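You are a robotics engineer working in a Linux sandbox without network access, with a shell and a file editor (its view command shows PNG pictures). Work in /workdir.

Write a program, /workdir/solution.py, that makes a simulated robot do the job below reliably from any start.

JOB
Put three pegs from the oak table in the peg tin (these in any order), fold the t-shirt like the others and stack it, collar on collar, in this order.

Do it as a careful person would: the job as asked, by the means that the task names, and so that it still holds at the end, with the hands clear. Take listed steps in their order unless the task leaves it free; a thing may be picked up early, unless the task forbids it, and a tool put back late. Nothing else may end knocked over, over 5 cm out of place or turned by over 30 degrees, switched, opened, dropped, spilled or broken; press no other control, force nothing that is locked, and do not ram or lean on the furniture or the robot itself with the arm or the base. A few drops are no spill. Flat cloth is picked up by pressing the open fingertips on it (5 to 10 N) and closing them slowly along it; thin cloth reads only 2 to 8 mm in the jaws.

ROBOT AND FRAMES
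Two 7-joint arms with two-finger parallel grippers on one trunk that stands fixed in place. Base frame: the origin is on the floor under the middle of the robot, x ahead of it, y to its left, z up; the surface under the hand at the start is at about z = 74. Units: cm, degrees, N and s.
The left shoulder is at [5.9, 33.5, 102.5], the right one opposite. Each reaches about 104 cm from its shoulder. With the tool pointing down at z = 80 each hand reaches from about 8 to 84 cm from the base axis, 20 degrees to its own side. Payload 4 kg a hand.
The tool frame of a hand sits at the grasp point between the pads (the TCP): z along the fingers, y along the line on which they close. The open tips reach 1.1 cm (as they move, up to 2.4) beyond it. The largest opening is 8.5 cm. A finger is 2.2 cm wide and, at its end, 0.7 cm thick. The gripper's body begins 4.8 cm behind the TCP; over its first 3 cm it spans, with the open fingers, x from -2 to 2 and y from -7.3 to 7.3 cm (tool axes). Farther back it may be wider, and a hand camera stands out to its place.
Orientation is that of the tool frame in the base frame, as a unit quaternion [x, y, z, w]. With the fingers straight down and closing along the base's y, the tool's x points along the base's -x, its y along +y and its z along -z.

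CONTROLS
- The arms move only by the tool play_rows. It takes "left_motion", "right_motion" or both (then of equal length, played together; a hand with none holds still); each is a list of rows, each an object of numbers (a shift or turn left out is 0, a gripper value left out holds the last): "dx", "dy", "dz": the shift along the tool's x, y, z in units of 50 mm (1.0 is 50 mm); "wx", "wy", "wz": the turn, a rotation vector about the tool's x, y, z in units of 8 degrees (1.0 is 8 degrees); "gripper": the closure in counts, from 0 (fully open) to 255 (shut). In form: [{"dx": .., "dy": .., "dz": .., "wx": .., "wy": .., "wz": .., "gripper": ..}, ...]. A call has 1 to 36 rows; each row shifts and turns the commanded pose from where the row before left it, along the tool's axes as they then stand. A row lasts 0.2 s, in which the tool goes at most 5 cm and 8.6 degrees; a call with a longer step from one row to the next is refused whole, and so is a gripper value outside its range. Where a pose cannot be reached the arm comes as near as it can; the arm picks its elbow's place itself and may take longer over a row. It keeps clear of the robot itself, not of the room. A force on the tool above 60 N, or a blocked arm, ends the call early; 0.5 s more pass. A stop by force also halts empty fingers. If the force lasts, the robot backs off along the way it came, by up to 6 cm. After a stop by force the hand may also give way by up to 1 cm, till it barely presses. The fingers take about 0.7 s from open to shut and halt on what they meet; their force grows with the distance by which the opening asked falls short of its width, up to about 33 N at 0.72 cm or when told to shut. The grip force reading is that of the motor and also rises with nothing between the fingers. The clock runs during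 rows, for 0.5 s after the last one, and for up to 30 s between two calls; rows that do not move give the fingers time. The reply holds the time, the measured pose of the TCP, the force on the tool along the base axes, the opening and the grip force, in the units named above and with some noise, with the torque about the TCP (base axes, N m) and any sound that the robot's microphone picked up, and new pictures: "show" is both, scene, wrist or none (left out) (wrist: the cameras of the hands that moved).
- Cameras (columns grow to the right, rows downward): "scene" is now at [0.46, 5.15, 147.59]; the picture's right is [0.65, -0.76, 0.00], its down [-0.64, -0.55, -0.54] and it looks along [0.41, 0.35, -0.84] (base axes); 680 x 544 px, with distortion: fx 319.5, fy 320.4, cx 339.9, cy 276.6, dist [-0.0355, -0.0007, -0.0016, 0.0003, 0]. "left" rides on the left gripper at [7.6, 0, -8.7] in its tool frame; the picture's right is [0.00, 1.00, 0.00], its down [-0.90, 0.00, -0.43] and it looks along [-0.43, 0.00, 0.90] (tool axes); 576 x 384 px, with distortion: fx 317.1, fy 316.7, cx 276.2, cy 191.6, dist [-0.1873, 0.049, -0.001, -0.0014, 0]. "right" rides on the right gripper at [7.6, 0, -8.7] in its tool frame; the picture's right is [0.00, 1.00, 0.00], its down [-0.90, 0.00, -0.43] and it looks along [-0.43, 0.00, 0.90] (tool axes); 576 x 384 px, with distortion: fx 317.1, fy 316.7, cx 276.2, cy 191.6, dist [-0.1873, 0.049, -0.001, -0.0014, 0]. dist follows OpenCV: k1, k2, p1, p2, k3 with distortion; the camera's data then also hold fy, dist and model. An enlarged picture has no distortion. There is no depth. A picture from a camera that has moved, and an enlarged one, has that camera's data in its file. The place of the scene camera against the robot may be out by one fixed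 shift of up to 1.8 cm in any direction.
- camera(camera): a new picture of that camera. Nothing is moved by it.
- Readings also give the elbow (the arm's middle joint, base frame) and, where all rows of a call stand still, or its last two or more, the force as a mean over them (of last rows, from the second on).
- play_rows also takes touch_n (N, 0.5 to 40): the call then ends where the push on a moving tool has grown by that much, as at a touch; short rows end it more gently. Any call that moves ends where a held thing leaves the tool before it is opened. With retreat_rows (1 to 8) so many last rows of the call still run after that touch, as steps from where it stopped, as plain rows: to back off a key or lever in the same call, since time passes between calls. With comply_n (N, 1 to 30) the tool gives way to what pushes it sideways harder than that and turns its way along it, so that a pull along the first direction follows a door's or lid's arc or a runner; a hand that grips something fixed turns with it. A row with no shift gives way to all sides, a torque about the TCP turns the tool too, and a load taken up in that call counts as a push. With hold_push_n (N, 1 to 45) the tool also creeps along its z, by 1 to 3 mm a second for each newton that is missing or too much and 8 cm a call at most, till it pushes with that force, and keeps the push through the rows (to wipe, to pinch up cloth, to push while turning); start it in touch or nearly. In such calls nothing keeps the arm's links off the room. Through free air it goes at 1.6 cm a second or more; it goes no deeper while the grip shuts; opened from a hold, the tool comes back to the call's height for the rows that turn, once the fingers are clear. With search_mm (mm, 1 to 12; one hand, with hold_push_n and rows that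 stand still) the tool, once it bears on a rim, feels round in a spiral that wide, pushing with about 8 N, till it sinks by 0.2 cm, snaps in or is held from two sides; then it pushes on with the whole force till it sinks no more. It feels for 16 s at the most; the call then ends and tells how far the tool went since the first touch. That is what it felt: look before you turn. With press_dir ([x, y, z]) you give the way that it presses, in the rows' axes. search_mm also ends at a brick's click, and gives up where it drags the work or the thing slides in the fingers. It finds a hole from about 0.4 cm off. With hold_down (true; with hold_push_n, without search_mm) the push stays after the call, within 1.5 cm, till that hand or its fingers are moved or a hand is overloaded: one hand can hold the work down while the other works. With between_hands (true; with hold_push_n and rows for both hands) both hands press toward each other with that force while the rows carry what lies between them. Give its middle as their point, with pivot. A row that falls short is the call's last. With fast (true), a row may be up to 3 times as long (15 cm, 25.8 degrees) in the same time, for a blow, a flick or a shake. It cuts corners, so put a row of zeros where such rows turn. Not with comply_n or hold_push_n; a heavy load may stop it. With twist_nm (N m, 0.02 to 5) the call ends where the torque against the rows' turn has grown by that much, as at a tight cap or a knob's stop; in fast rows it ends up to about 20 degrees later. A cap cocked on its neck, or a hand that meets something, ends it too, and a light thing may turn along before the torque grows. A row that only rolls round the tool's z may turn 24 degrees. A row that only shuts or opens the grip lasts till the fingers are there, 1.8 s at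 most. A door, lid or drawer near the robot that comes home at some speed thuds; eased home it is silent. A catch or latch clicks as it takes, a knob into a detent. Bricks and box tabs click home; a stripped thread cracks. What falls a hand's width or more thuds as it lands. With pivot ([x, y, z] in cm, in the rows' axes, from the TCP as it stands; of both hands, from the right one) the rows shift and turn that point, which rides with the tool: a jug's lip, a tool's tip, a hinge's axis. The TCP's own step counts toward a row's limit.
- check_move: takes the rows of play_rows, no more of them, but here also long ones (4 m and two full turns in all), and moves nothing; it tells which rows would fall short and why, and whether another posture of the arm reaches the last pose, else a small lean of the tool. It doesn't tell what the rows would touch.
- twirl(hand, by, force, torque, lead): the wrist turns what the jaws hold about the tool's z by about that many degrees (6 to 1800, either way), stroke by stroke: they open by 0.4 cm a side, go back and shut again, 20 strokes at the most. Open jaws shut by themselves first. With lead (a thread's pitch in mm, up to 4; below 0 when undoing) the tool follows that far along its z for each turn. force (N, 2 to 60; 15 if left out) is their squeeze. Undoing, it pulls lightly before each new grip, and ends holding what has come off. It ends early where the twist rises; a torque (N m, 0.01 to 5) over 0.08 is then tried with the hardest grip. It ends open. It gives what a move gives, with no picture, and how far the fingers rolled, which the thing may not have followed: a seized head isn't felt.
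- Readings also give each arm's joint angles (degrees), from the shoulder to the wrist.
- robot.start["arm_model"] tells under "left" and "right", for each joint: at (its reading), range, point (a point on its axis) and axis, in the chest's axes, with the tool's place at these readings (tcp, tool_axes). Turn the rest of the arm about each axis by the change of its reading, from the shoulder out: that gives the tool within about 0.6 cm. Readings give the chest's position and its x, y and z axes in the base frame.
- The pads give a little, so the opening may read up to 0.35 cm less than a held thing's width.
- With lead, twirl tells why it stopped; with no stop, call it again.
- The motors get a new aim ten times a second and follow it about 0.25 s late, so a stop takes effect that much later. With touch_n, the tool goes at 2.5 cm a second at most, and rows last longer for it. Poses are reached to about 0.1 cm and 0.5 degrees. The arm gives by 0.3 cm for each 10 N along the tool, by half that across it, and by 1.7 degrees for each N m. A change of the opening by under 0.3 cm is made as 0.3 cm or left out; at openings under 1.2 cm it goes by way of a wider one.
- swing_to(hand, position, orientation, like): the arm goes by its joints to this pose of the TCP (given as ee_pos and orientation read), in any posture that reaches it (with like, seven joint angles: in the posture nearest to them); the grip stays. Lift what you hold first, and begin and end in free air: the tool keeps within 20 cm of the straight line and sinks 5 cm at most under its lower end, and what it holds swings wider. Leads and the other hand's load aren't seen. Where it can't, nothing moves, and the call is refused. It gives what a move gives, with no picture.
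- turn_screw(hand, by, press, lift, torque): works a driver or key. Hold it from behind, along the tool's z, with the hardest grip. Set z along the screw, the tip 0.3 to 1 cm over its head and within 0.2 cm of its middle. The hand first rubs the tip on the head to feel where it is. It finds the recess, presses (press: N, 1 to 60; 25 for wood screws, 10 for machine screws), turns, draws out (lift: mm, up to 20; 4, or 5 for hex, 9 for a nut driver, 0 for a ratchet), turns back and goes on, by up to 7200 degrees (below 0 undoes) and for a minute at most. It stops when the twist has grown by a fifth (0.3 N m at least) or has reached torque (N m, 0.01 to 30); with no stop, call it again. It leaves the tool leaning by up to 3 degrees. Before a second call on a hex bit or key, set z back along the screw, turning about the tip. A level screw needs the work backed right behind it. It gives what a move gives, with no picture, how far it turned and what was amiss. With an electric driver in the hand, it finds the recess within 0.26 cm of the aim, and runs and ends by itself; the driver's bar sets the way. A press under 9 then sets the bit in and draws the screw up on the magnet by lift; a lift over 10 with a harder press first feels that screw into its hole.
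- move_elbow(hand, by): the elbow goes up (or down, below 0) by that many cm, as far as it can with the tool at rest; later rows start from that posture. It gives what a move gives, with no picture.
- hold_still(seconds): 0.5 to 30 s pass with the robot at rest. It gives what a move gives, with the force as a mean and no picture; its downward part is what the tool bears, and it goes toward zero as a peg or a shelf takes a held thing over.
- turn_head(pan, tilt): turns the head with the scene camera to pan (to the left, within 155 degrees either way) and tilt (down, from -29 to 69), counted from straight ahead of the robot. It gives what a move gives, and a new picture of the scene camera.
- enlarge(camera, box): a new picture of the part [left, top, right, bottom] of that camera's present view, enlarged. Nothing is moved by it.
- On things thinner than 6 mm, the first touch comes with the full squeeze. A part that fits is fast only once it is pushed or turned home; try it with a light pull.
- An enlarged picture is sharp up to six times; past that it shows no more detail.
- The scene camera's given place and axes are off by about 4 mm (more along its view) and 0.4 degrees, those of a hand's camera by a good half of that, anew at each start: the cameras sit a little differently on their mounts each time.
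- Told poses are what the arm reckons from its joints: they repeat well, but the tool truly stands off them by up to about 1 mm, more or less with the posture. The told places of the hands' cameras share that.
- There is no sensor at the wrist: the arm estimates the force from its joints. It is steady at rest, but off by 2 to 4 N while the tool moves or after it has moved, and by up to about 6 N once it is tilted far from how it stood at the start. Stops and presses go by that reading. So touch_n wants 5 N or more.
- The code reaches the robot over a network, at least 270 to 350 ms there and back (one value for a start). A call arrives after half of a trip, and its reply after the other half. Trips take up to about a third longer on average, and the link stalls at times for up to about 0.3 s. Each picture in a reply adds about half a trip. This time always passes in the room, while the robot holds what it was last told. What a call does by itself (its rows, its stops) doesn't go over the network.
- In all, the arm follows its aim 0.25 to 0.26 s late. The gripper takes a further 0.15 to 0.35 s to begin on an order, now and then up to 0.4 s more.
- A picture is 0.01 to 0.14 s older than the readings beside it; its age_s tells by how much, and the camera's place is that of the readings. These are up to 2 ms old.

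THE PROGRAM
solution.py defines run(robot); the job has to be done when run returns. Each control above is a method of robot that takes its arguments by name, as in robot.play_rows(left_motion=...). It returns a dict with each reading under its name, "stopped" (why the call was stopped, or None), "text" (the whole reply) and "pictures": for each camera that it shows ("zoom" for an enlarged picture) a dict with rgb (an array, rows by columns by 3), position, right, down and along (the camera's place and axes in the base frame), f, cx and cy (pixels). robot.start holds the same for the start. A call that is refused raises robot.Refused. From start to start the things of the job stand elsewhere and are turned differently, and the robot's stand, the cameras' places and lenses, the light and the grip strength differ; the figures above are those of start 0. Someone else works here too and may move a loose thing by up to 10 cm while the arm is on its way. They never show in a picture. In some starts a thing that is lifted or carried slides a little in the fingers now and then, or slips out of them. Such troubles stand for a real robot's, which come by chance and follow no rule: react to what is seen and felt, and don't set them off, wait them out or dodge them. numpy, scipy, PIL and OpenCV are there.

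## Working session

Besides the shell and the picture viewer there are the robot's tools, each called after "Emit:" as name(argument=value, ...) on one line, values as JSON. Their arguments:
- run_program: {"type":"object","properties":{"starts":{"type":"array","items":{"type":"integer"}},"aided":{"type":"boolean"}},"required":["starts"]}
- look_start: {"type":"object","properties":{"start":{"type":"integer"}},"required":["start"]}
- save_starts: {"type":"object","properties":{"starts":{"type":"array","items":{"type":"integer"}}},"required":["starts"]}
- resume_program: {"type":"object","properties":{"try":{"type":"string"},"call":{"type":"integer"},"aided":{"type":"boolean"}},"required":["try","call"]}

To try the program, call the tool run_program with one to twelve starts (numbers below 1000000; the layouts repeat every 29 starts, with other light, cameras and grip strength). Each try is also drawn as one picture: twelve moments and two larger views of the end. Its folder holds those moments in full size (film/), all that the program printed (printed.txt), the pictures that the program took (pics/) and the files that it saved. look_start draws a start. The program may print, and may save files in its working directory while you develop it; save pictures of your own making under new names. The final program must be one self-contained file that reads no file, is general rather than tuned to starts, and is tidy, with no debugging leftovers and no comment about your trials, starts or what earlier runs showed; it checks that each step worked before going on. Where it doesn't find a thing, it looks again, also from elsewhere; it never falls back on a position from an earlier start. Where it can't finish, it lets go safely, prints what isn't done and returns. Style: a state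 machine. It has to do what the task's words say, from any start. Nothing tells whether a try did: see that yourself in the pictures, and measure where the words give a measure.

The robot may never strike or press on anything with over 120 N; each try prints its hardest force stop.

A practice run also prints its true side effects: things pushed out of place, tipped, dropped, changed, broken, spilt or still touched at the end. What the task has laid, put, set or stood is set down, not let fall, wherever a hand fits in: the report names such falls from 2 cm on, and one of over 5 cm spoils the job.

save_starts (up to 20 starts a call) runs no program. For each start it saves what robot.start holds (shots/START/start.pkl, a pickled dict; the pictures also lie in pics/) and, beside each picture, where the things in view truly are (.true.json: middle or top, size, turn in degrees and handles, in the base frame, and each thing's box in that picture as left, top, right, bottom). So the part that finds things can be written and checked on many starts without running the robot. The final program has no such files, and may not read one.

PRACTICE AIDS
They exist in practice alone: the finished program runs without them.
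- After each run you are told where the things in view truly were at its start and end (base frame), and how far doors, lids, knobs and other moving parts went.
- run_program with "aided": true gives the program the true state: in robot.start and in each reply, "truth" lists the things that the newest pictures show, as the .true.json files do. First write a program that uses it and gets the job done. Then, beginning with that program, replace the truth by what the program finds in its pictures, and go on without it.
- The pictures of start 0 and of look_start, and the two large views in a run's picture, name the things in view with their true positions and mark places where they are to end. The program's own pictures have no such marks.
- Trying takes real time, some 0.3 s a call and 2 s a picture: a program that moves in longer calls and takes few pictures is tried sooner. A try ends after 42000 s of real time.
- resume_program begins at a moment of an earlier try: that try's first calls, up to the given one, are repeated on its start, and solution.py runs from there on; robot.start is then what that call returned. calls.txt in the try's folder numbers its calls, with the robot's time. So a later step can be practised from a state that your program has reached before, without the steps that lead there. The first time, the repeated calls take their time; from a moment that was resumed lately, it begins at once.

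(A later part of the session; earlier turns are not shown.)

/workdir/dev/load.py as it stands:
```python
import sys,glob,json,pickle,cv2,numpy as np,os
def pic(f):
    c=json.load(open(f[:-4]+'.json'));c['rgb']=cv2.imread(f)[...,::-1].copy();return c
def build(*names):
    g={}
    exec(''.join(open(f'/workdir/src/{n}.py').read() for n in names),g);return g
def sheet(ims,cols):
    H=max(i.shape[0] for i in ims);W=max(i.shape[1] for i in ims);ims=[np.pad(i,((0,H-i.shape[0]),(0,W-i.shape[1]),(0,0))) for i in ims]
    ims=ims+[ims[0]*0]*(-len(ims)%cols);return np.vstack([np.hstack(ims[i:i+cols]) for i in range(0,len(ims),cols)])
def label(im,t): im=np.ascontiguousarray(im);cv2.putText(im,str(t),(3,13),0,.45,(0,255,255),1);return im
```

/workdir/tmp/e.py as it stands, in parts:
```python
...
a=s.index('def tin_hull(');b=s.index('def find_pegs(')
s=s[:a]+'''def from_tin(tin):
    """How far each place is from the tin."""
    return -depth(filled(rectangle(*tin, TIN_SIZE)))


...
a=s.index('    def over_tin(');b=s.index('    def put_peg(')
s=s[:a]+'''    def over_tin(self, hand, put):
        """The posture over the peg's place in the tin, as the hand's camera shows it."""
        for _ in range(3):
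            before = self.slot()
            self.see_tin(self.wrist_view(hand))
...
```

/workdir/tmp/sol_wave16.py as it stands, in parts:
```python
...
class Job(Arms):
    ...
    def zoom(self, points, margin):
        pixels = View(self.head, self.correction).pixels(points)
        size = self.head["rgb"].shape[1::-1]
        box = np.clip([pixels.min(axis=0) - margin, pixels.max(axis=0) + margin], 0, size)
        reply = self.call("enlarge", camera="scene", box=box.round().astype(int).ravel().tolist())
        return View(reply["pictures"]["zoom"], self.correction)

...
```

View /workdir/tmp/a.png

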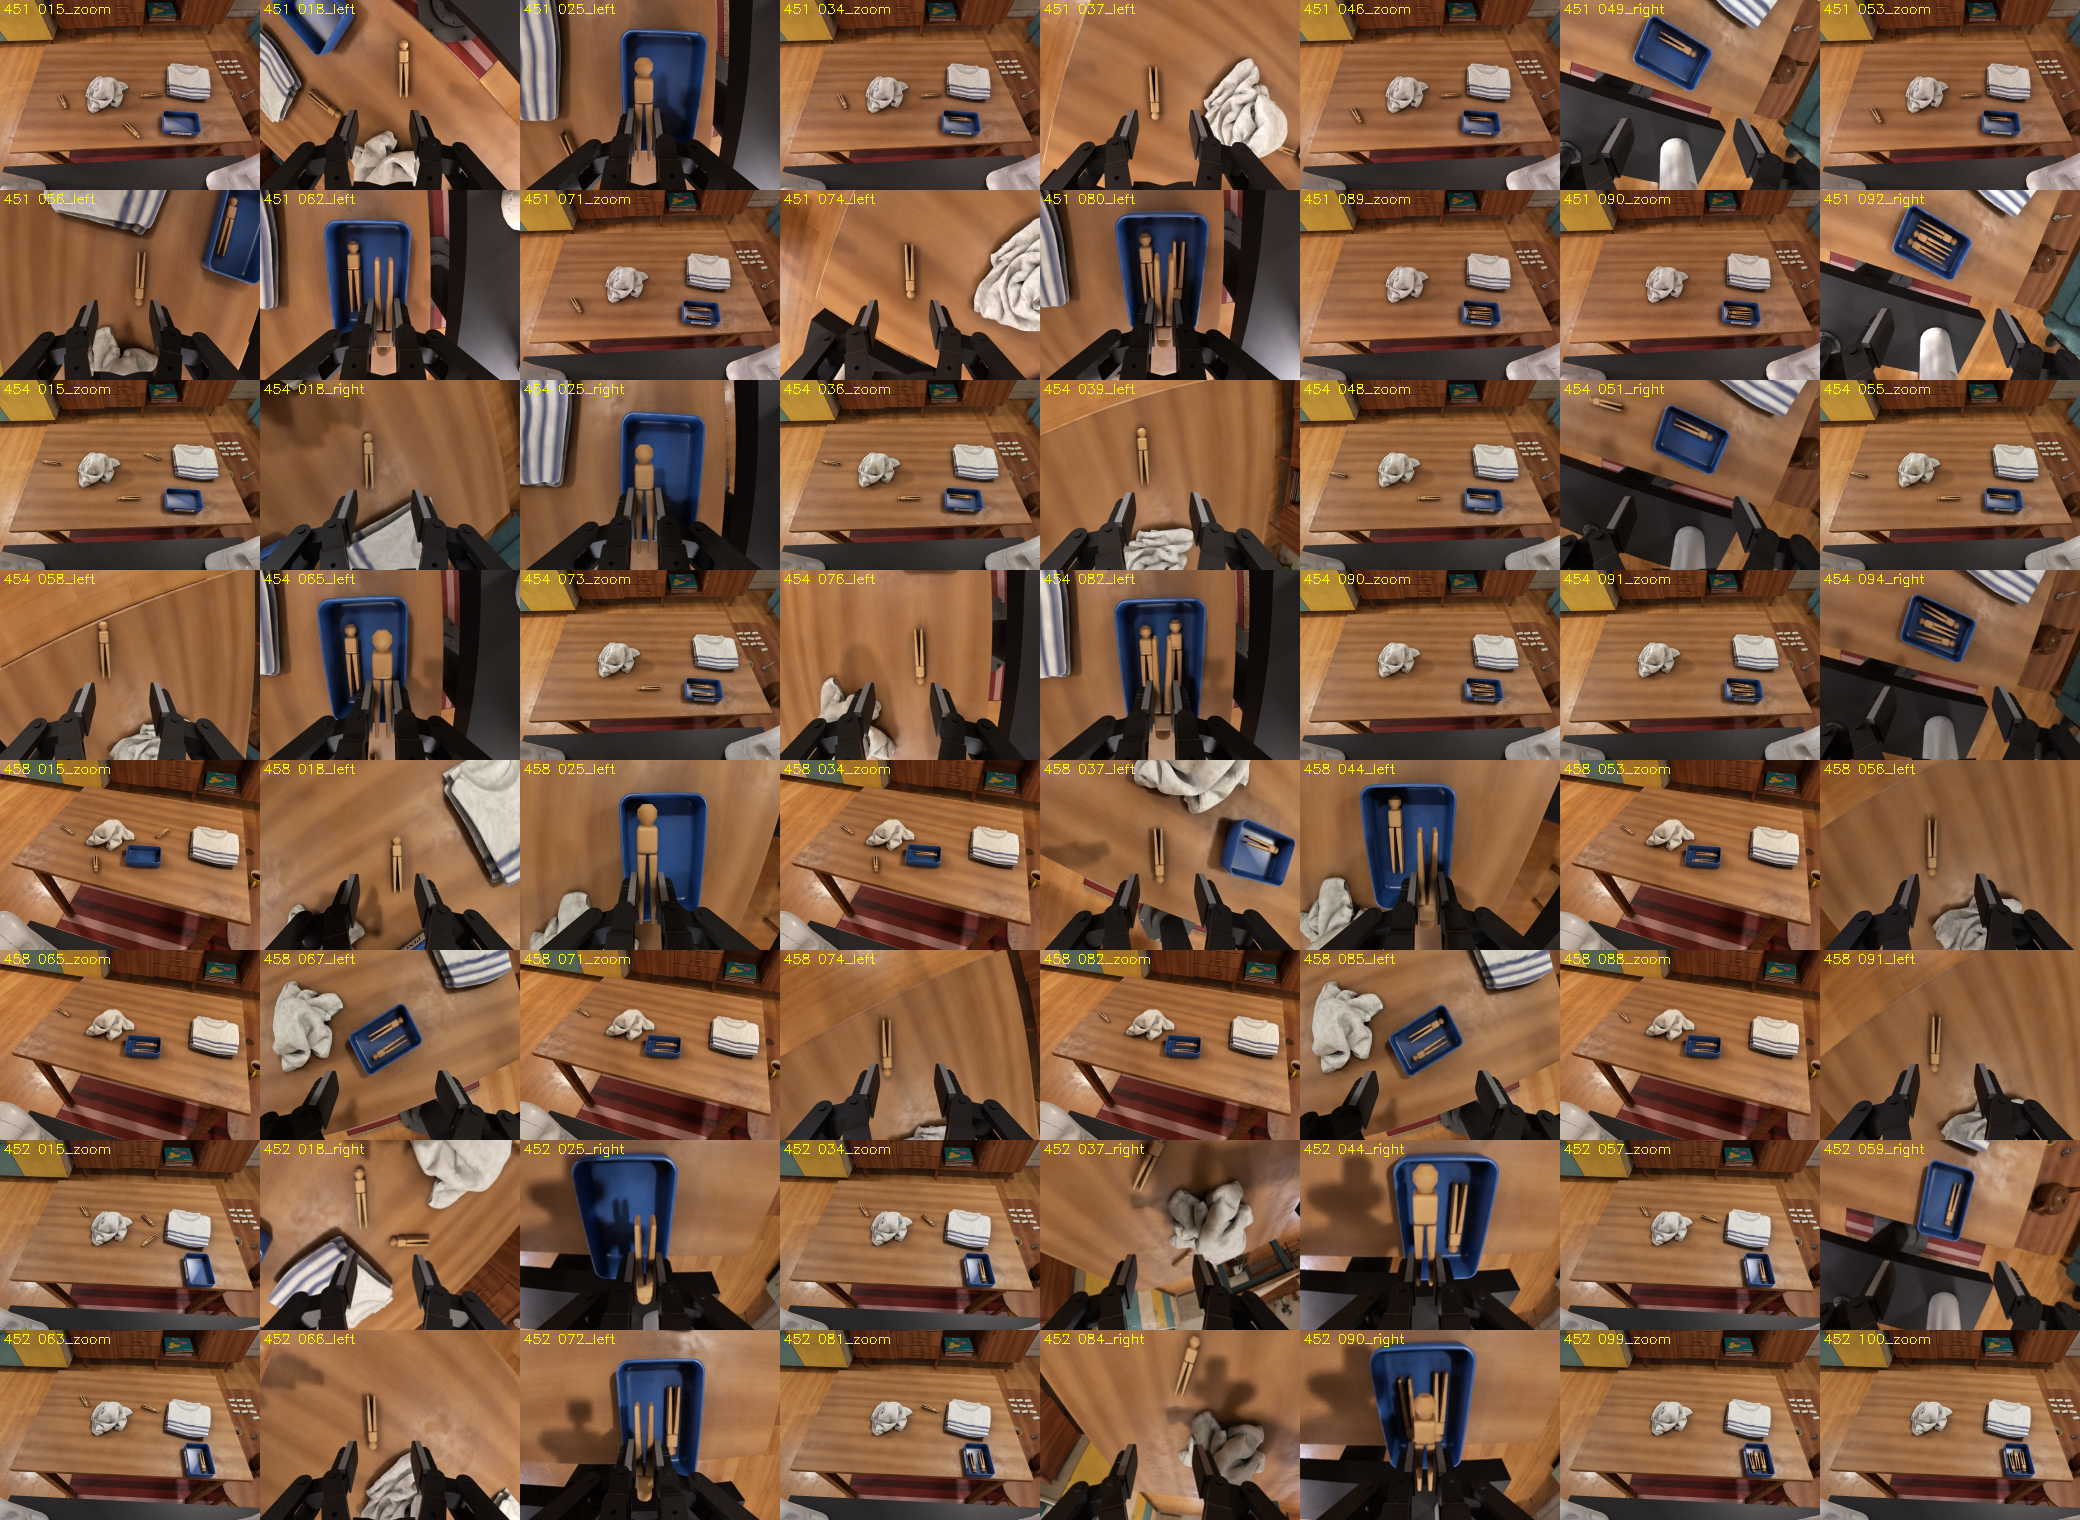

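Emit:
run_program(starts=[459,460,461,462,463,464,465,466,467,468,469,470])

```text
start 459: the program ran to its end; ended at 426 s after 155 calls; force stops 0; side effects: none; picture: runs/038_start459/film.png
truly, at the start (base frame, cm): peg middle [29.5, -21.5, 74.8], turned 113.0 degrees; dolly tin top [42.7, -10.5, 74.4], turned 50.0 degrees; peg middle [27.1, -0.5, 74.8], turned -5.0 degrees; peg middle [36.3, 21.5, 74.8], turned -59.0 degrees; white t-shirt middle [52.8, 15.9, 77.3], its own corners (two of the hem, then the upper outer ends) [[49.6, 16.2, 77.3], [53.1, 12.5, 74.1], [54.1, 22.3, 74.1], [59.4, 5.7, 74.1]], the middle of its top edge [58.2, 14.9, 74.1], 18% lying open; peg tin middle [42.7, -10.5, 76.2], turned 50.0 degrees; folded white t-shirt middle [48.6, -36.8, 77.1], turned -79.0 degrees; folded white t-shirt middle [49.7, -35.5, 75.0], turned -82.0 degrees
truly, at the end (base frame, cm): peg middle [44.4, -12.0, 75.2], turned 51.0 degrees; dolly tin top [42.7, -10.6, 74.4], turned 50.0 degrees; peg middle [40.3, -9.5, 75.2], turned -130.0 degrees; peg middle [42.6, -10.5, 75.2], turned 50.0 degrees; white t-shirt middle [48.1, -37.5, 79.5], its own corners (two of the hem, then the upper outer ends) [[58.0, -28.2, 78.9], [59.3, -39.9, 79.1], [51.3, -34.8, 78.7], [52.7, -37.9, 79.7]], the middle of its top edge [58.7, -37.6, 78.7], 27% lying open

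start 460: the program ran to its end; ended at 591 s after 210 calls; force stops 0; side effects: none; picture: runs/038_start460/film.png
truly, at the start (base frame, cm): peg middle [41.7, 31.0, 74.8], turned 70.0 degrees; dolly tin top [36.3, -33.2, 74.4], turned 102.0 degrees; peg middle [26.9, 2.6, 74.8], turned -106.0 degrees; peg middle [47.6, -10.1, 74.8], turned -17.0 degrees; white t-shirt middle [56.0, 2.7, 77.3], its own corners (two of the hem, then the upper outer ends) [[52.8, 3.0, 77.3], [56.3, -0.7, 74.1], [57.3, 9.1, 74.1], [62.5, -7.5, 74.1]], the middle of its top edge [61.4, 1.7, 74.1], 18% lying open; peg tin middle [36.3, -33.2, 76.2], turned 102.0 degrees; folded white t-shirt middle [63.4, -38.2, 77.1], turned -108.0 degrees
truly, at the end (base frame, cm): peg middle [38.8, -33.5, 75.2], turned -83.0 degrees; dolly tin top [36.1, -33.2, 74.4], turned 102.0 degrees; peg middle [33.2, -34.3, 75.2], turned -74.0 degrees; peg middle [35.9, -33.2, 75.2], turned 101.0 degrees; white t-shirt middle [62.5, -38.1, 79.5], its own corners (two of the hem, then the upper outer ends) [[73.6, -38.1, 79.2], [73.0, -45.8, 79.1], [67.9, -36.2, 79.9], [67.6, -40.7, 78.9]], the middle of its top edge [73.8, -42.3, 78.6], 27% lying open
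move_peg: a hand fell short

start 461: the program ran to its end; ended at 712 s after 243 calls; force stops 0; side effects: none; picture: runs/038_start461/film.png
truly, at the start (base frame, cm): peg middle [57.6, 54.3, 74.8], turned -27.0 degrees; dolly tin top [32.8, 4.9, 74.4], turned 103.0 degrees; peg middle [47.8, 22.8, 74.8], turned 20.0 degrees; peg middle [38.0, 33.3, 74.8], turned -62.0 degrees; white t-shirt middle [46.9, 42.1, 77.3], its own corners (two of the hem, then the upper outer ends) [[44.1, 43.4, 77.3], [46.1, 38.7, 74.1], [50.3, 47.7, 74.1], [49.7, 30.3, 74.1]], the middle of its top edge [51.7, 39.3, 74.1], 18% lying open; peg tin middle [32.8, 4.9, 76.2], turned 103.0 degrees; folded white t-shirt middle [54.9, -4.3, 77.1], turned -96.0 degrees; folded white t-shirt middle [55.9, -4.5, 75.0], turned -98.0 degrees
truly, at the end (base frame, cm): peg middle [34.9, 5.1, 75.2], turned -76.0 degrees; dolly tin top [32.9, 4.9, 74.4], turned 104.0 degrees; peg middle [31.2, 3.5, 75.2], turned -76.0 degrees; peg middle [33.2, 4.6, 75.2], turned -77.0 degrees; white t-shirt middle [54.3, -3.8, 79.4], its own corners (two of the hem, then the upper outer ends) [[68.9, 2.2, 78.3], [66.4, -8.3, 78.8], [58.8, -3.2, 79.0], [55.4, -7.7, 79.8]], the middle of its top edge [65.7, -4.1, 78.9], 27% lying open
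The shirt stands out past the pile by 2.4 cm, has waves of 1.2 cm and shows 1.5 cm of its lower half.

start 462: the program ran to its end; ended at 419 s after 141 calls; force stops 0; side effects: none; picture: runs/038_start462/film.png
truly, at the start (base frame, cm): peg middle [56.3, 39.7, 74.8], turned 23.0 degrees; dolly tin top [39.9, -8.0, 74.4], turned 113.0 degrees; peg middle [44.2, 9.0, 74.8], turned -114.0 degrees; peg middle [54.7, 7.3, 74.8], turned 167.0 degrees; white t-shirt middle [55.5, 23.8, 77.3], its own corners (two of the hem, then the upper outer ends) [[52.5, 24.8, 77.3], [55.1, 20.4, 74.1], [58.0, 29.9, 74.1], [60.0, 12.5, 74.1]], the middle of its top edge [60.6, 21.7, 74.1], 18% lying open; peg tin middle [39.9, -8.0, 76.2], turned 113.0 degrees; folded white t-shirt middle [65.1, -14.5, 77.1], turned -66.0 degrees; folded white t-shirt middle [65.9, -13.6, 75.0], turned -68.0 degrees
truly, at the end (base frame, cm): peg middle [42.1, -7.7, 75.2], turned -66.0 degrees; dolly tin top [39.8, -8.0, 74.4], turned 113.0 degrees; peg middle [37.7, -8.6, 75.2], turned 114.0 degrees; peg middle [40.0, -8.7, 75.2], turned -66.0 degrees; white t-shirt middle [64.3, -15.0, 79.4], its own corners (two of the hem, then the upper outer ends) [[73.4, -5.2, 79.2], [77.5, -12.1, 78.7], [66.9, -11.5, 79.9], [67.1, -15.3, 79.3]], the middle of its top edge [74.9, -9.9, 79.9], 27% lying open

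start 463: the program ran to its end; ended at 996 s after 337 calls; force stops 0; side effects: none; picture: runs/038_start463/film.png
truly, at the start (base frame, cm): peg middle [72.7, 10.3, 74.8], turned 172.0 degrees; dolly tin top [46.4, -16.5, 74.4], turned -88.0 degrees; peg middle [43.1, 12.8, 74.8], turned 144.0 degrees; peg middle [41.1, 39.4, 74.8], turned 142.0 degrees; white t-shirt middle [61.0, 26.9, 77.3], its own corners (two of the hem, then the upper outer ends) [[58.5, 28.9, 77.3], [59.5, 23.8, 74.1], [65.5, 31.7, 74.1], [61.3, 14.8, 74.1]], the middle of its top edge [65.1, 23.2, 74.1], 18% lying open; peg tin middle [46.4, -16.5, 76.2], turned -88.0 degrees; folded white t-shirt middle [67.0, -19.1, 77.1], turned -81.0 degrees; folded white t-shirt middle [68.2, -17.9, 75.0], turned -84.0 degrees
truly, at the end (base frame, cm): peg middle [49.4, -16.3, 75.2], turned 91.0 degrees; dolly tin top [46.6, -16.4, 74.4], turned -88.0 degrees; peg middle [43.7, -16.0, 75.2], turned 92.0 degrees; peg middle [46.6, -16.5, 75.2], turned 92.0 degrees; white t-shirt middle [67.0, -19.5, 79.3], its own corners (two of the hem, then the upper outer ends) [[78.4, -10.4, 79.8], [79.6, -22.2, 78.8], [71.2, -15.1, 78.7], [72.2, -21.5, 79.2]], the middle of its top edge [79.0, -18.5, 78.9], 28% lying open
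The shirt stands out past the pile by 0.8 cm, has waves of 1.7 cm and shows 0.0 cm of its lower half.
The shirt stands out past the pile by 2.6 cm, has waves of 1.0 cm and shows 0.0 cm of its lower half.

start 464: the program ran to its end; ended at 425 s after 142 calls; force stops 0; side effects: none; picture: runs/038_start464/film.png
truly, at the start (base frame, cm): peg middle [63.9, 52.8, 74.8], turned -8.0 degrees; dolly tin top [30.6, 2.0, 74.4], turned -85.0 degrees; peg middle [39.4, 29.1, 74.8], turned 79.0 degrees; peg middle [30.5, 27.2, 74.8], turned 119.0 degrees; white t-shirt middle [50.5, 38.8, 77.3], its own corners (two of the hem, then the upper outer ends) [[47.5, 39.8, 77.3], [50.1, 35.4, 74.1], [53.0, 44.9, 74.1], [55.0, 27.5, 74.1]], the middle of its top edge [55.6, 36.7, 74.1], 18% lying open; peg tin middle [30.6, 2.0, 76.2], turned -85.0 degrees; folded white t-shirt middle [53.3, 4.1, 77.1], turned -91.0 degrees; folded white t-shirt middle [54.2, 4.3, 75.0], turned -94.0 degrees
truly, at the end (base frame, cm): peg middle [33.6, 2.1, 75.2], turned -85.0 degrees; dolly tin top [30.8, 2.0, 74.4], turned -85.0 degrees; peg middle [28.6, 1.5, 75.2], turned 95.0 degrees; peg middle [31.0, 1.9, 75.2], turned -86.0 degrees; white t-shirt middle [52.4, 5.0, 79.6], its own corners (two of the hem, then the upper outer ends) [[64.2, 8.1, 78.9], [64.7, -1.2, 79.4], [57.7, 4.2, 79.9], [57.1, 5.0, 79.3]], the middle of its top edge [64.4, 3.3, 79.3], 27% lying open

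start 465: the program ran to its end; ended at 414 s after 145 calls; force stops 0; side effects: none; picture: runs/038_start465/film.png
truly, at the start (base frame, cm): peg middle [41.2, 20.7, 74.8], turned 158.0 degrees; dolly tin top [40.9, -53.2, 74.4], turned 109.0 degrees; peg middle [36.6, -6.3, 74.8], turned 41.0 degrees; peg middle [77.8, -23.9, 74.8], turned 144.0 degrees; white t-shirt middle [60.1, -0.7, 77.3], its own corners (two of the hem, then the upper outer ends) [[57.3, 0.7, 77.3], [59.2, -4.0, 74.1], [63.6, 4.8, 74.1], [62.5, -12.6, 74.1]], the middle of its top edge [64.8, -3.7, 74.1], 18% lying open; peg tin middle [40.9, -53.2, 76.2], turned 109.0 degrees; folded white t-shirt middle [64.3, -52.7, 77.1], turned -87.0 degrees; folded white t-shirt middle [65.4, -52.1, 75.0], turned -89.0 degrees
truly, at the end (base frame, cm): peg middle [43.3, -52.6, 75.2], turned -70.0 degrees; dolly tin top [40.8, -53.2, 74.4], turned 109.0 degrees; peg middle [38.8, -54.6, 75.2], turned -71.0 degrees; peg middle [40.6, -52.5, 75.2], turned 110.0 degrees; white t-shirt middle [63.8, -53.7, 79.8], its own corners (two of the hem, then the upper outer ends) [[76.5, -48.5, 78.5], [73.4, -57.4, 79.2], [69.1, -51.5, 79.9], [69.4, -55.3, 79.8]], the middle of its top edge [74.9, -54.2, 79.0], 26% lying open; peg tin middle [40.8, -53.2, 76.2], turned 109.0 degrees
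move_peg: stopped in row 10 (right hand): the held thing left the tool; the commanded pose is now the measured one

start 466: the program ran to its end; ended at 457 s after 157 calls; force stops 0; side effects: none; picture: runs/038_start466/film.png
truly, at the start (base frame, cm): peg middle [31.4, -27.2, 74.8], turned 61.0 degrees; dolly tin top [38.4, -56.3, 74.4], turned 85.0 degrees; peg middle [38.7, 6.3, 74.8], turned -64.0 degrees; peg middle [52.1, -31.4, 74.8], turned -160.0 degrees; white t-shirt middle [56.5, -12.3, 77.3], its own corners (two of the hem, then the upper outer ends) [[53.8, -10.6, 77.3], [55.4, -15.5, 74.1], [60.4, -7.0, 74.1], [58.2, -24.3, 74.1]], the middle of its top edge [61.0, -15.5, 74.1], 18% lying open; peg tin middle [38.4, -56.3, 76.2], turned 85.0 degrees; folded white t-shirt middle [60.8, -52.9, 77.1], turned -78.0 degrees; folded white t-shirt middle [61.9, -51.6, 75.0], turned -80.0 degrees
truly, at the end (base frame, cm): peg middle [41.5, -56.4, 75.2], turned 90.0 degrees; dolly tin top [38.7, -56.4, 74.4], turned 85.0 degrees; peg middle [36.6, -55.8, 75.2], turned 85.0 degrees; peg middle [39.0, -56.6, 75.2], turned -95.0 degrees; white t-shirt middle [60.9, -53.5, 79.4], its own corners (two of the hem, then the upper outer ends) [[72.1, -47.1, 78.8], [72.6, -54.5, 79.7], [66.1, -49.7, 79.7], [67.1, -51.9, 78.7]], the middle of its top edge [72.0, -52.3, 79.6], 26% lying open; peg tin middle [38.7, -56.4, 76.2], turned 85.0 degrees
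move_peg: the jaws missed the peg

start 467: the program ran to its end; ended at 370 s after 128 calls; force stops 0; side effects: none; picture: runs/038_start467/film.png
truly, at the start (base frame, cm): peg middle [60.3, 50.3, 74.8], turned 80.0 degrees; dolly tin top [45.0, -13.9, 74.4], turned 97.0 degrees; peg middle [57.2, 11.6, 74.8], turned -29.0 degrees; peg middle [36.1, 19.3, 74.8], turned -11.0 degrees; white t-shirt middle [55.5, 33.8, 77.3], its own corners (two of the hem, then the upper outer ends) [[52.5, 34.7, 77.3], [55.2, 30.4, 74.1], [58.0, 39.8, 74.1], [60.0, 22.5, 74.1]], the middle of its top edge [60.6, 31.7, 74.1], 18% lying open; peg tin middle [45.0, -13.9, 76.2], turned 97.0 degrees
truly, at the end (base frame, cm): peg middle [48.3, -13.1, 75.2], turned 98.0 degrees; dolly tin top [45.5, -13.8, 74.4], turned 98.0 degrees; peg middle [42.9, -14.9, 75.2], turned -80.0 degrees; peg middle [45.6, -13.7, 75.2], turned -82.0 degrees; white t-shirt middle [68.2, -10.3, 79.4], its own corners (two of the hem, then the upper outer ends) [[78.8, -4.3, 79.2], [81.8, -13.2, 79.1], [70.1, -9.3, 79.5], [74.6, -13.0, 79.3]], the middle of its top edge [79.5, -8.8, 78.9], 27% lying open

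start 468: the program ran to its end; ended at 374 s after 128 calls; force stops 0; side effects: none; picture: runs/038_start468/film.png
truly, at the start (base frame, cm): peg middle [37.7, 22.6, 74.8], turned 121.0 degrees; dolly tin top [36.0, -22.2, 74.4], turned -76.0 degrees; peg middle [39.4, -2.0, 74.8], turned 39.0 degrees; peg middle [67.8, 42.1, 74.8], turned 13.0 degrees; white t-shirt middle [61.0, 14.6, 77.3], its own corners (two of the hem, then the upper outer ends) [[58.3, 16.2, 77.3], [59.9, 11.3, 74.1], [64.8, 19.9, 74.1], [62.9, 2.6, 74.1]], the middle of its top edge [65.6, 11.5, 74.1], 18% lying open; peg tin middle [36.0, -22.2, 76.2], turned -76.0 degrees; folded white t-shirt middle [64.6, -24.4, 77.1], turned -76.0 degrees; folded white t-shirt middle [65.7, -23.2, 75.0], turned -79.0 degrees
truly, at the end (base frame, cm): peg middle [38.5, -22.4, 75.2], turned -75.0 degrees; dolly tin top [35.8, -22.2, 74.4], turned -75.0 degrees; peg middle [33.3, -23.8, 75.2], turned -73.0 degrees; peg middle [35.5, -21.9, 75.2], turned 107.0 degrees; white t-shirt middle [63.9, -25.1, 79.3], its own corners (two of the hem, then the upper outer ends) [[75.4, -17.7, 79.2], [75.7, -27.8, 78.9], [68.3, -21.9, 79.9], [69.5, -27.4, 79.5]], the middle of its top edge [75.3, -22.1, 78.8], 27% lying open

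start 469: the program ran to its end; ended at 414 s after 142 calls; force stops 0; side effects: none; picture: runs/038_start469/film.png
truly, at the start (base frame, cm): peg middle [66.6, 24.8, 74.8], turned 165.0 degrees; dolly tin top [35.5, 0.9, 74.4], turned -88.0 degrees; peg middle [38.9, 33.3, 74.8], turned 112.0 degrees; peg middle [29.4, 48.8, 74.8], turned -95.0 degrees; white t-shirt middle [50.5, 38.8, 77.3], its own corners (two of the hem, then the upper outer ends) [[47.5, 39.7, 77.3], [50.2, 35.4, 74.1], [53.0, 44.8, 74.1], [55.0, 27.5, 74.1]], the middle of its top edge [55.6, 36.7, 74.1], 18% lying open; peg tin middle [35.5, 0.9, 76.2], turned -88.0 degrees; folded white t-shirt middle [66.1, 1.9, 77.1], turned -109.0 degrees; folded white t-shirt middle [67.1, 2.0, 75.0], turned -112.0 degrees
truly, at the end (base frame, cm): peg middle [38.7, 1.3, 75.2], turned 91.0 degrees; dolly tin top [36.1, 1.0, 74.4], turned -88.0 degrees; peg middle [34.2, 1.6, 75.2], turned 94.0 degrees; peg middle [36.5, 0.8, 75.2], turned 92.0 degrees; white t-shirt middle [65.4, 2.7, 79.4], its own corners (two of the hem, then the upper outer ends) [[79.0, 2.8, 79.4], [75.2, -6.6, 79.2], [69.7, 4.6, 79.5], [67.8, 3.7, 80.2]], the middle of its top edge [76.1, -0.1, 78.7], 26% lying open

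start 470: the program ran to its end; ended at 469 s after 169 calls; force stops 0; side effects: none; picture: runs/038_start470/film.png
truly, at the start (base frame, cm): peg middle [67.9, 11.5, 74.8], turned 82.0 degrees; dolly tin top [40.1, 14.0, 74.4], turned 94.0 degrees; peg middle [51.2, 44.5, 74.8], turned 175.0 degrees; peg middle [79.2, 25.7, 74.8], turned -20.0 degrees; white t-shirt middle [60.5, 28.8, 77.3], its own corners (two of the hem, then the upper outer ends) [[57.5, 29.7, 77.3], [60.2, 25.4, 74.1], [63.0, 34.8, 74.1], [65.0, 17.5, 74.1]], the middle of its top edge [65.6, 26.7, 74.1], 18% lying open
truly, at the end (base frame, cm): peg middle [42.4, 14.1, 75.2], turned -85.0 degrees; dolly tin top [39.8, 13.9, 74.4], turned 94.0 degrees; peg middle [36.6, 12.9, 75.2], turned -84.0 degrees; peg middle [39.5, 13.9, 75.2], turned 98.0 degrees; white t-shirt middle [60.5, -13.8, 79.5], its own corners (two of the hem, then the upper outer ends) [[68.0, -4.4, 79.3], [74.3, -14.5, 79.1], [65.3, -10.4, 80.9], [66.3, -14.7, 79.2]], the middle of its top edge [70.0, -8.6, 78.7], 27% lying open
```

```bash
cd /workdir; PX=12 python3 dev/final2.py runs/038_*; cp tmp/a.png tmp/b.png; python3 dev/ridge2.py runs/038_*; cp tmp/a.png tmp/c.png; python3 - <<'EOF'
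import sys;sys.path.insert(0,'dev')
from load import *
ims=[]
for d in sorted(glob.glob('runs/038_*')):
    F=sorted(glob.glob(d+'/pics/*zoom.png'));f=next(f for f in F[::-1] if pic(f)['f']>1.5*pic(F[3])['f'])
    im=cv2.imread(f);ims.append(label(cv2.resize(im,(480,384),interpolation=cv2.INTER_AREA),d[-3:]))
cv2.imwrite('tmp/a.png',sheet(ims,4))
EOF
```

```text
038_start459 pile fit - reference [-0.2 -0.2] -1 | past collar/left 0.5 -0.4 fold/right 0.2 1.1 | size diff [0.6 0.7]
038_start460 pile fit - reference [-0.1 -0.2] 0 | past collar/left 0.6 -0.4 fold/right 0.5 0.3 | size diff [ 1.1 -0. ]
038_start461 pile fit - reference [0.1 0.4] 0 | past collar/left 1.4 1.4 fold/right 0.1 -0.1 | size diff [1.5 1.3]
038_start462 pile fit - reference [-0.8  2.4] 2 | past collar/left 0.5 0.2 fold/right 0.1 0.5 | size diff [0.6 0.7]
038_start463 pile fit - reference [ 0.2 -0.1] -1 | past collar/left 1.4 0.4 fold/right -0.3 1.2 | size diff [1.1 1.5]
038_start464 pile fit - reference [-0.   0.2] -1 | past collar/left 0.1 1.3 fold/right 0.2 0.9 | size diff [0.3 2.2]
038_start465 pile fit - reference [ 0.5 -0.2] 0 | past collar/left 0.6 0.1 fold/right -0.4 1.3 | size diff [0.2 1.4]
038_start466 pile fit - reference [ 0.3 -0.1] -1 | past collar/left 0.5 -0.2 fold/right 0.0 1.5 | size diff [0.5 1.3]
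038_start467 pile fit - reference [-0.1 -0.3] -1 | past collar/left 0.6 1.2 fold/right 0.1 0.1 | size diff [0.7 1.3]
038_start468 pile fit - reference [-0.2 -0.2] -1 | past collar/left 0.6 0.7 fold/right 0.4 0.9 | size diff [1.  1.5]
038_start469 pile fit - reference [0.  0.4] 0 | past collar/left 0.1 0.1 fold/right 0.3 -0.4 | size diff [ 0.4 -0.3]
038_start470 pile fit - reference [-0.5  0. ] -1 | past collar/left -0.3 0.2 fold/right 0.2 1.4 | size diff [-0.1  1.6]
468:1.6(1.5) 462:1.3(1.1) 459:1.2(1.4) 465:1.2(1.2) 464:1.2(1.2) 466:1.1(1.1) 469:1.0(0.9) 461:1.0(1.0) 470:0.9(0.8) 460:0.9(0.7) 463:0.8(0.7) 467:0.5(0.5)
```

View /workdir/tmp/b.png

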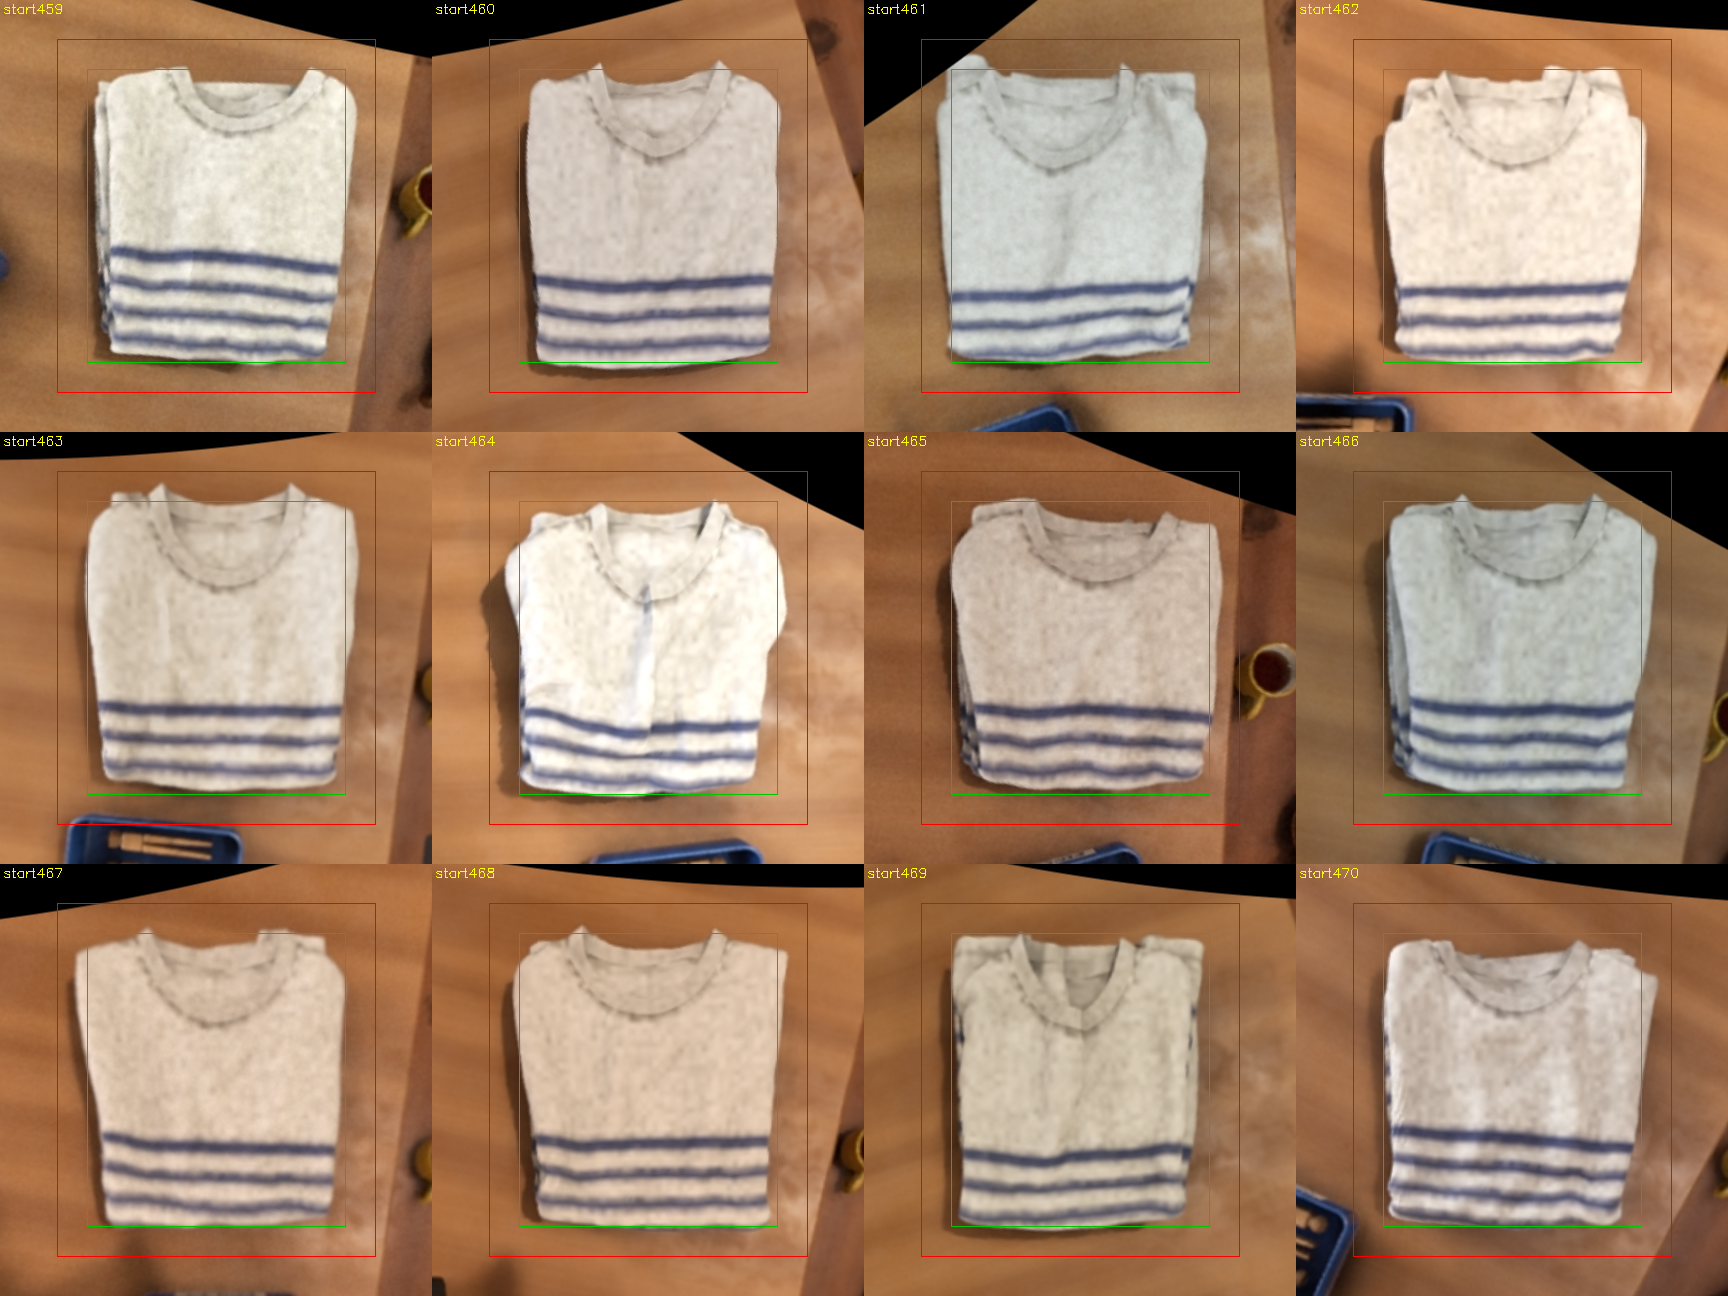

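View /workdir/tmp/a.png

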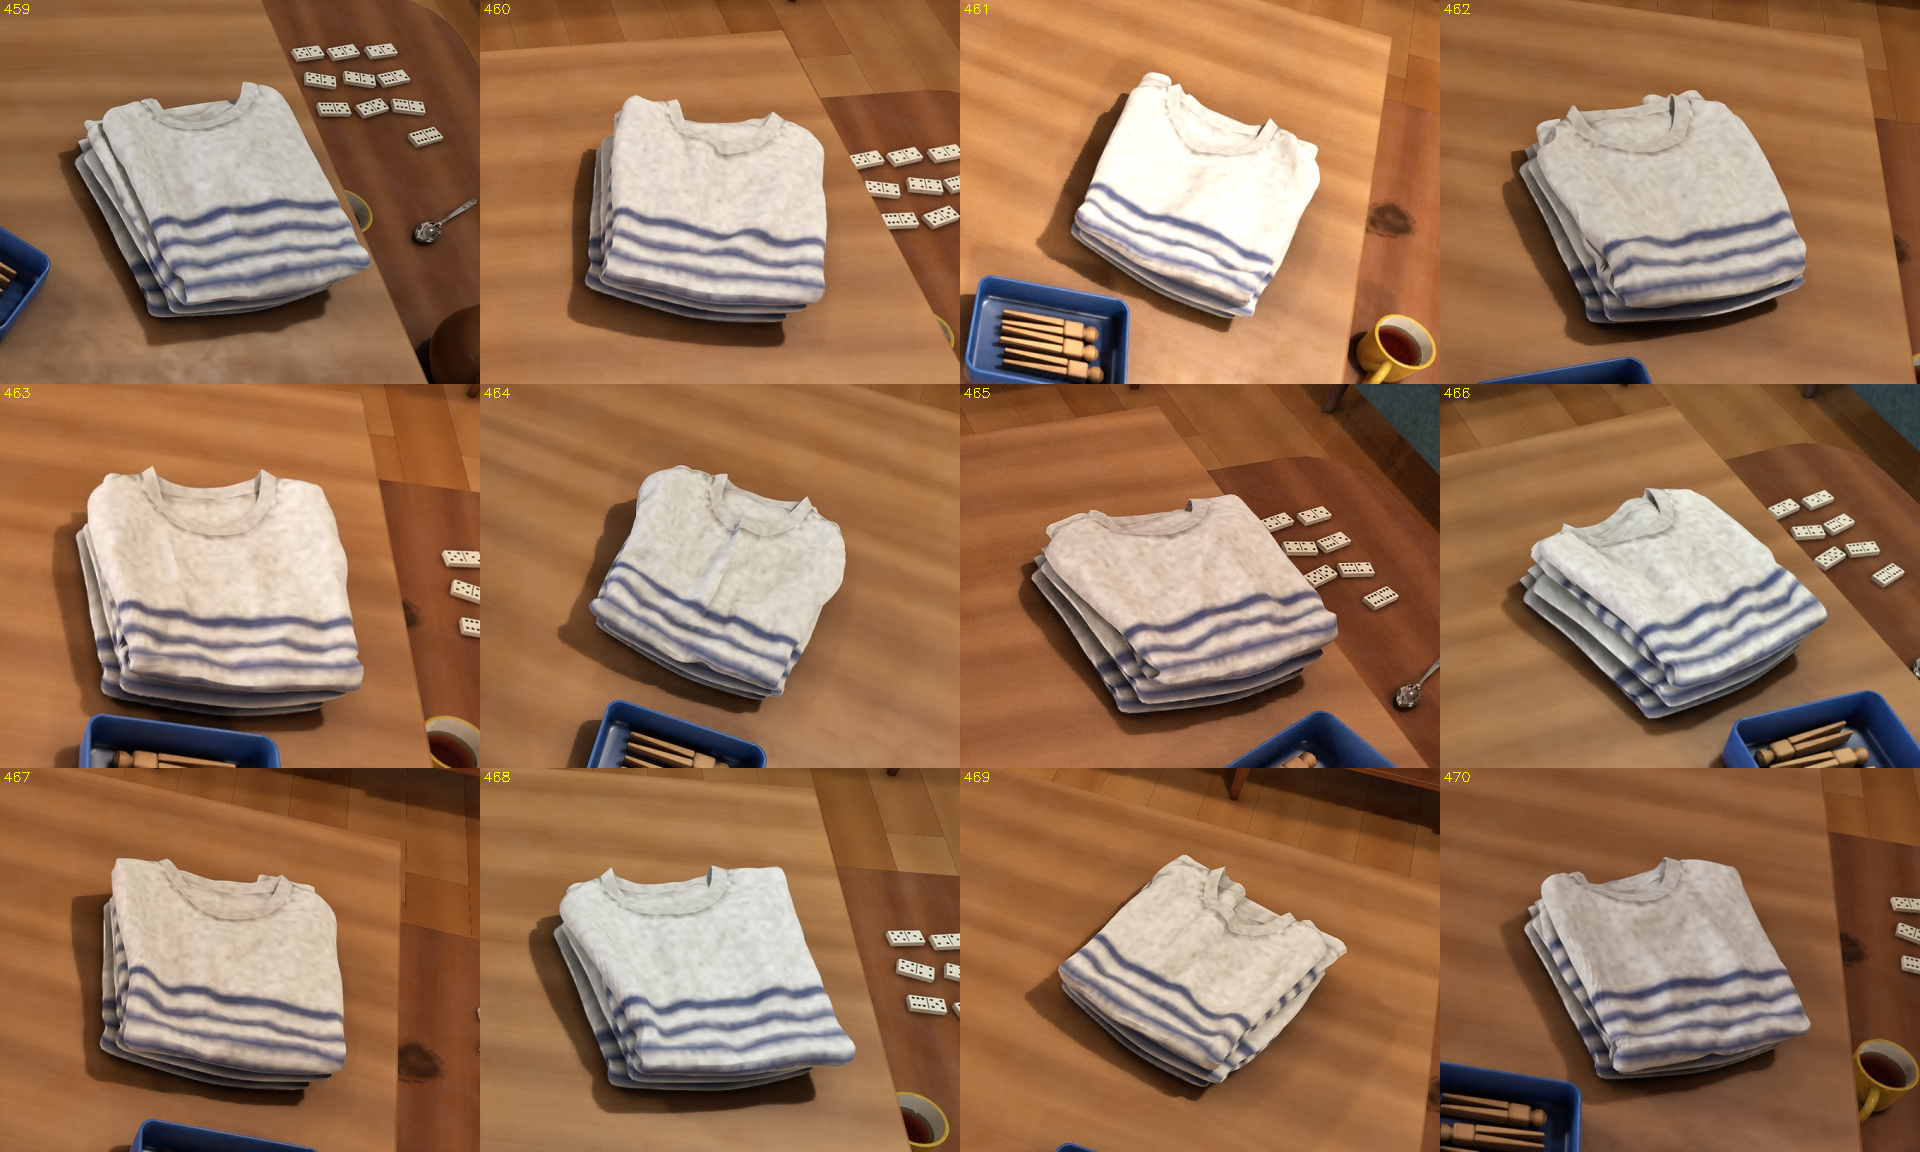

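```bash
cd /workdir; md5sum solution.py runs/037_start447/solution.py runs/038_start470/solution.py; awk 'length>120' solution.py | wc -l; echo "-- file access / leftovers:"; grep -nE "open\(|pickle|imread|imwrite|np\.load|truth|TODO|debug|breakpoint|import (os|sys|time)" solution.py; echo "-- words about trials:"; grep -niE "#.*(trial|earlier run|start [0-9]|seed|layout)|\"\"\".*(trial|earlier run|start [0-9]|seed|layout)" solution.py; echo "-- prints:"; grep -n "print(" solution.py; python3 - <<'EOF'
import ast,re
s=open('solution.py').read();t=ast.parse(s)
names={n.name for n in ast.walk(t) if isinstance(n,(ast.FunctionDef,ast.ClassDef))}|{x.id for n in t.body if isinstance(n,ast.Assign) for g in n.targets for x in ast.walk(g) if isinstance(x,ast.Name)}
print('unused:',[n for n in names if len(re.findall(r'\b%s\b'%n,s))<2 and not n.startswith('__')])
EOF
echo "-- events in the 24 tries:"; for p in "move_peg.*left the tool" "unfold.*(left the tool|lost the cloth)" "jaws missed" "did not come down" "fell short" "too little cloth" "first side fold" "stands out past" "Not done"; do echo "$p: $(grep -lE "$p" runs/03[78]_*/printed.txt | sed 's/.*start//;s/\/.*//' | tr '\n' ' ')"; done
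```

```text
08e6b80ff5cd6cf902c31b5eed5bd7d1  solution.py
08e6b80ff5cd6cf902c31b5eed5bd7d1  runs/037_start447/solution.py
08e6b80ff5cd6cf902c31b5eed5bd7d1  runs/038_start470/solution.py
0
-- file access / leftovers:
-- words about trials:
-- prints:
1224:            print(f"Not done: only {self.pegs_in} of the three pegs are in the tin.")
1226:            print("Not done: the t-shirt is not folded neatly on the pile.")
1228:            print("Not done: the tin is not back in its place.")
1236:                print(f"{state.__name__}: {trouble}")
1800:        print(f"The shirt stands out past the pile by {overhangs.max():.1f} cm, has waves of {waves:.1f} cm",
unused: []
-- events in the 24 tries:
move_peg.*left the tool: 449 455 458 465 
unfold.*(left the tool|lost the cloth): 448 449 450 458 
jaws missed: 451 454 458 466 
did not come down: 452 
fell short: 460 
too little cloth: 457 
first side fold: 448 450 
stands out past: 448 450 456 457 458 461 463 
Not done: 
```

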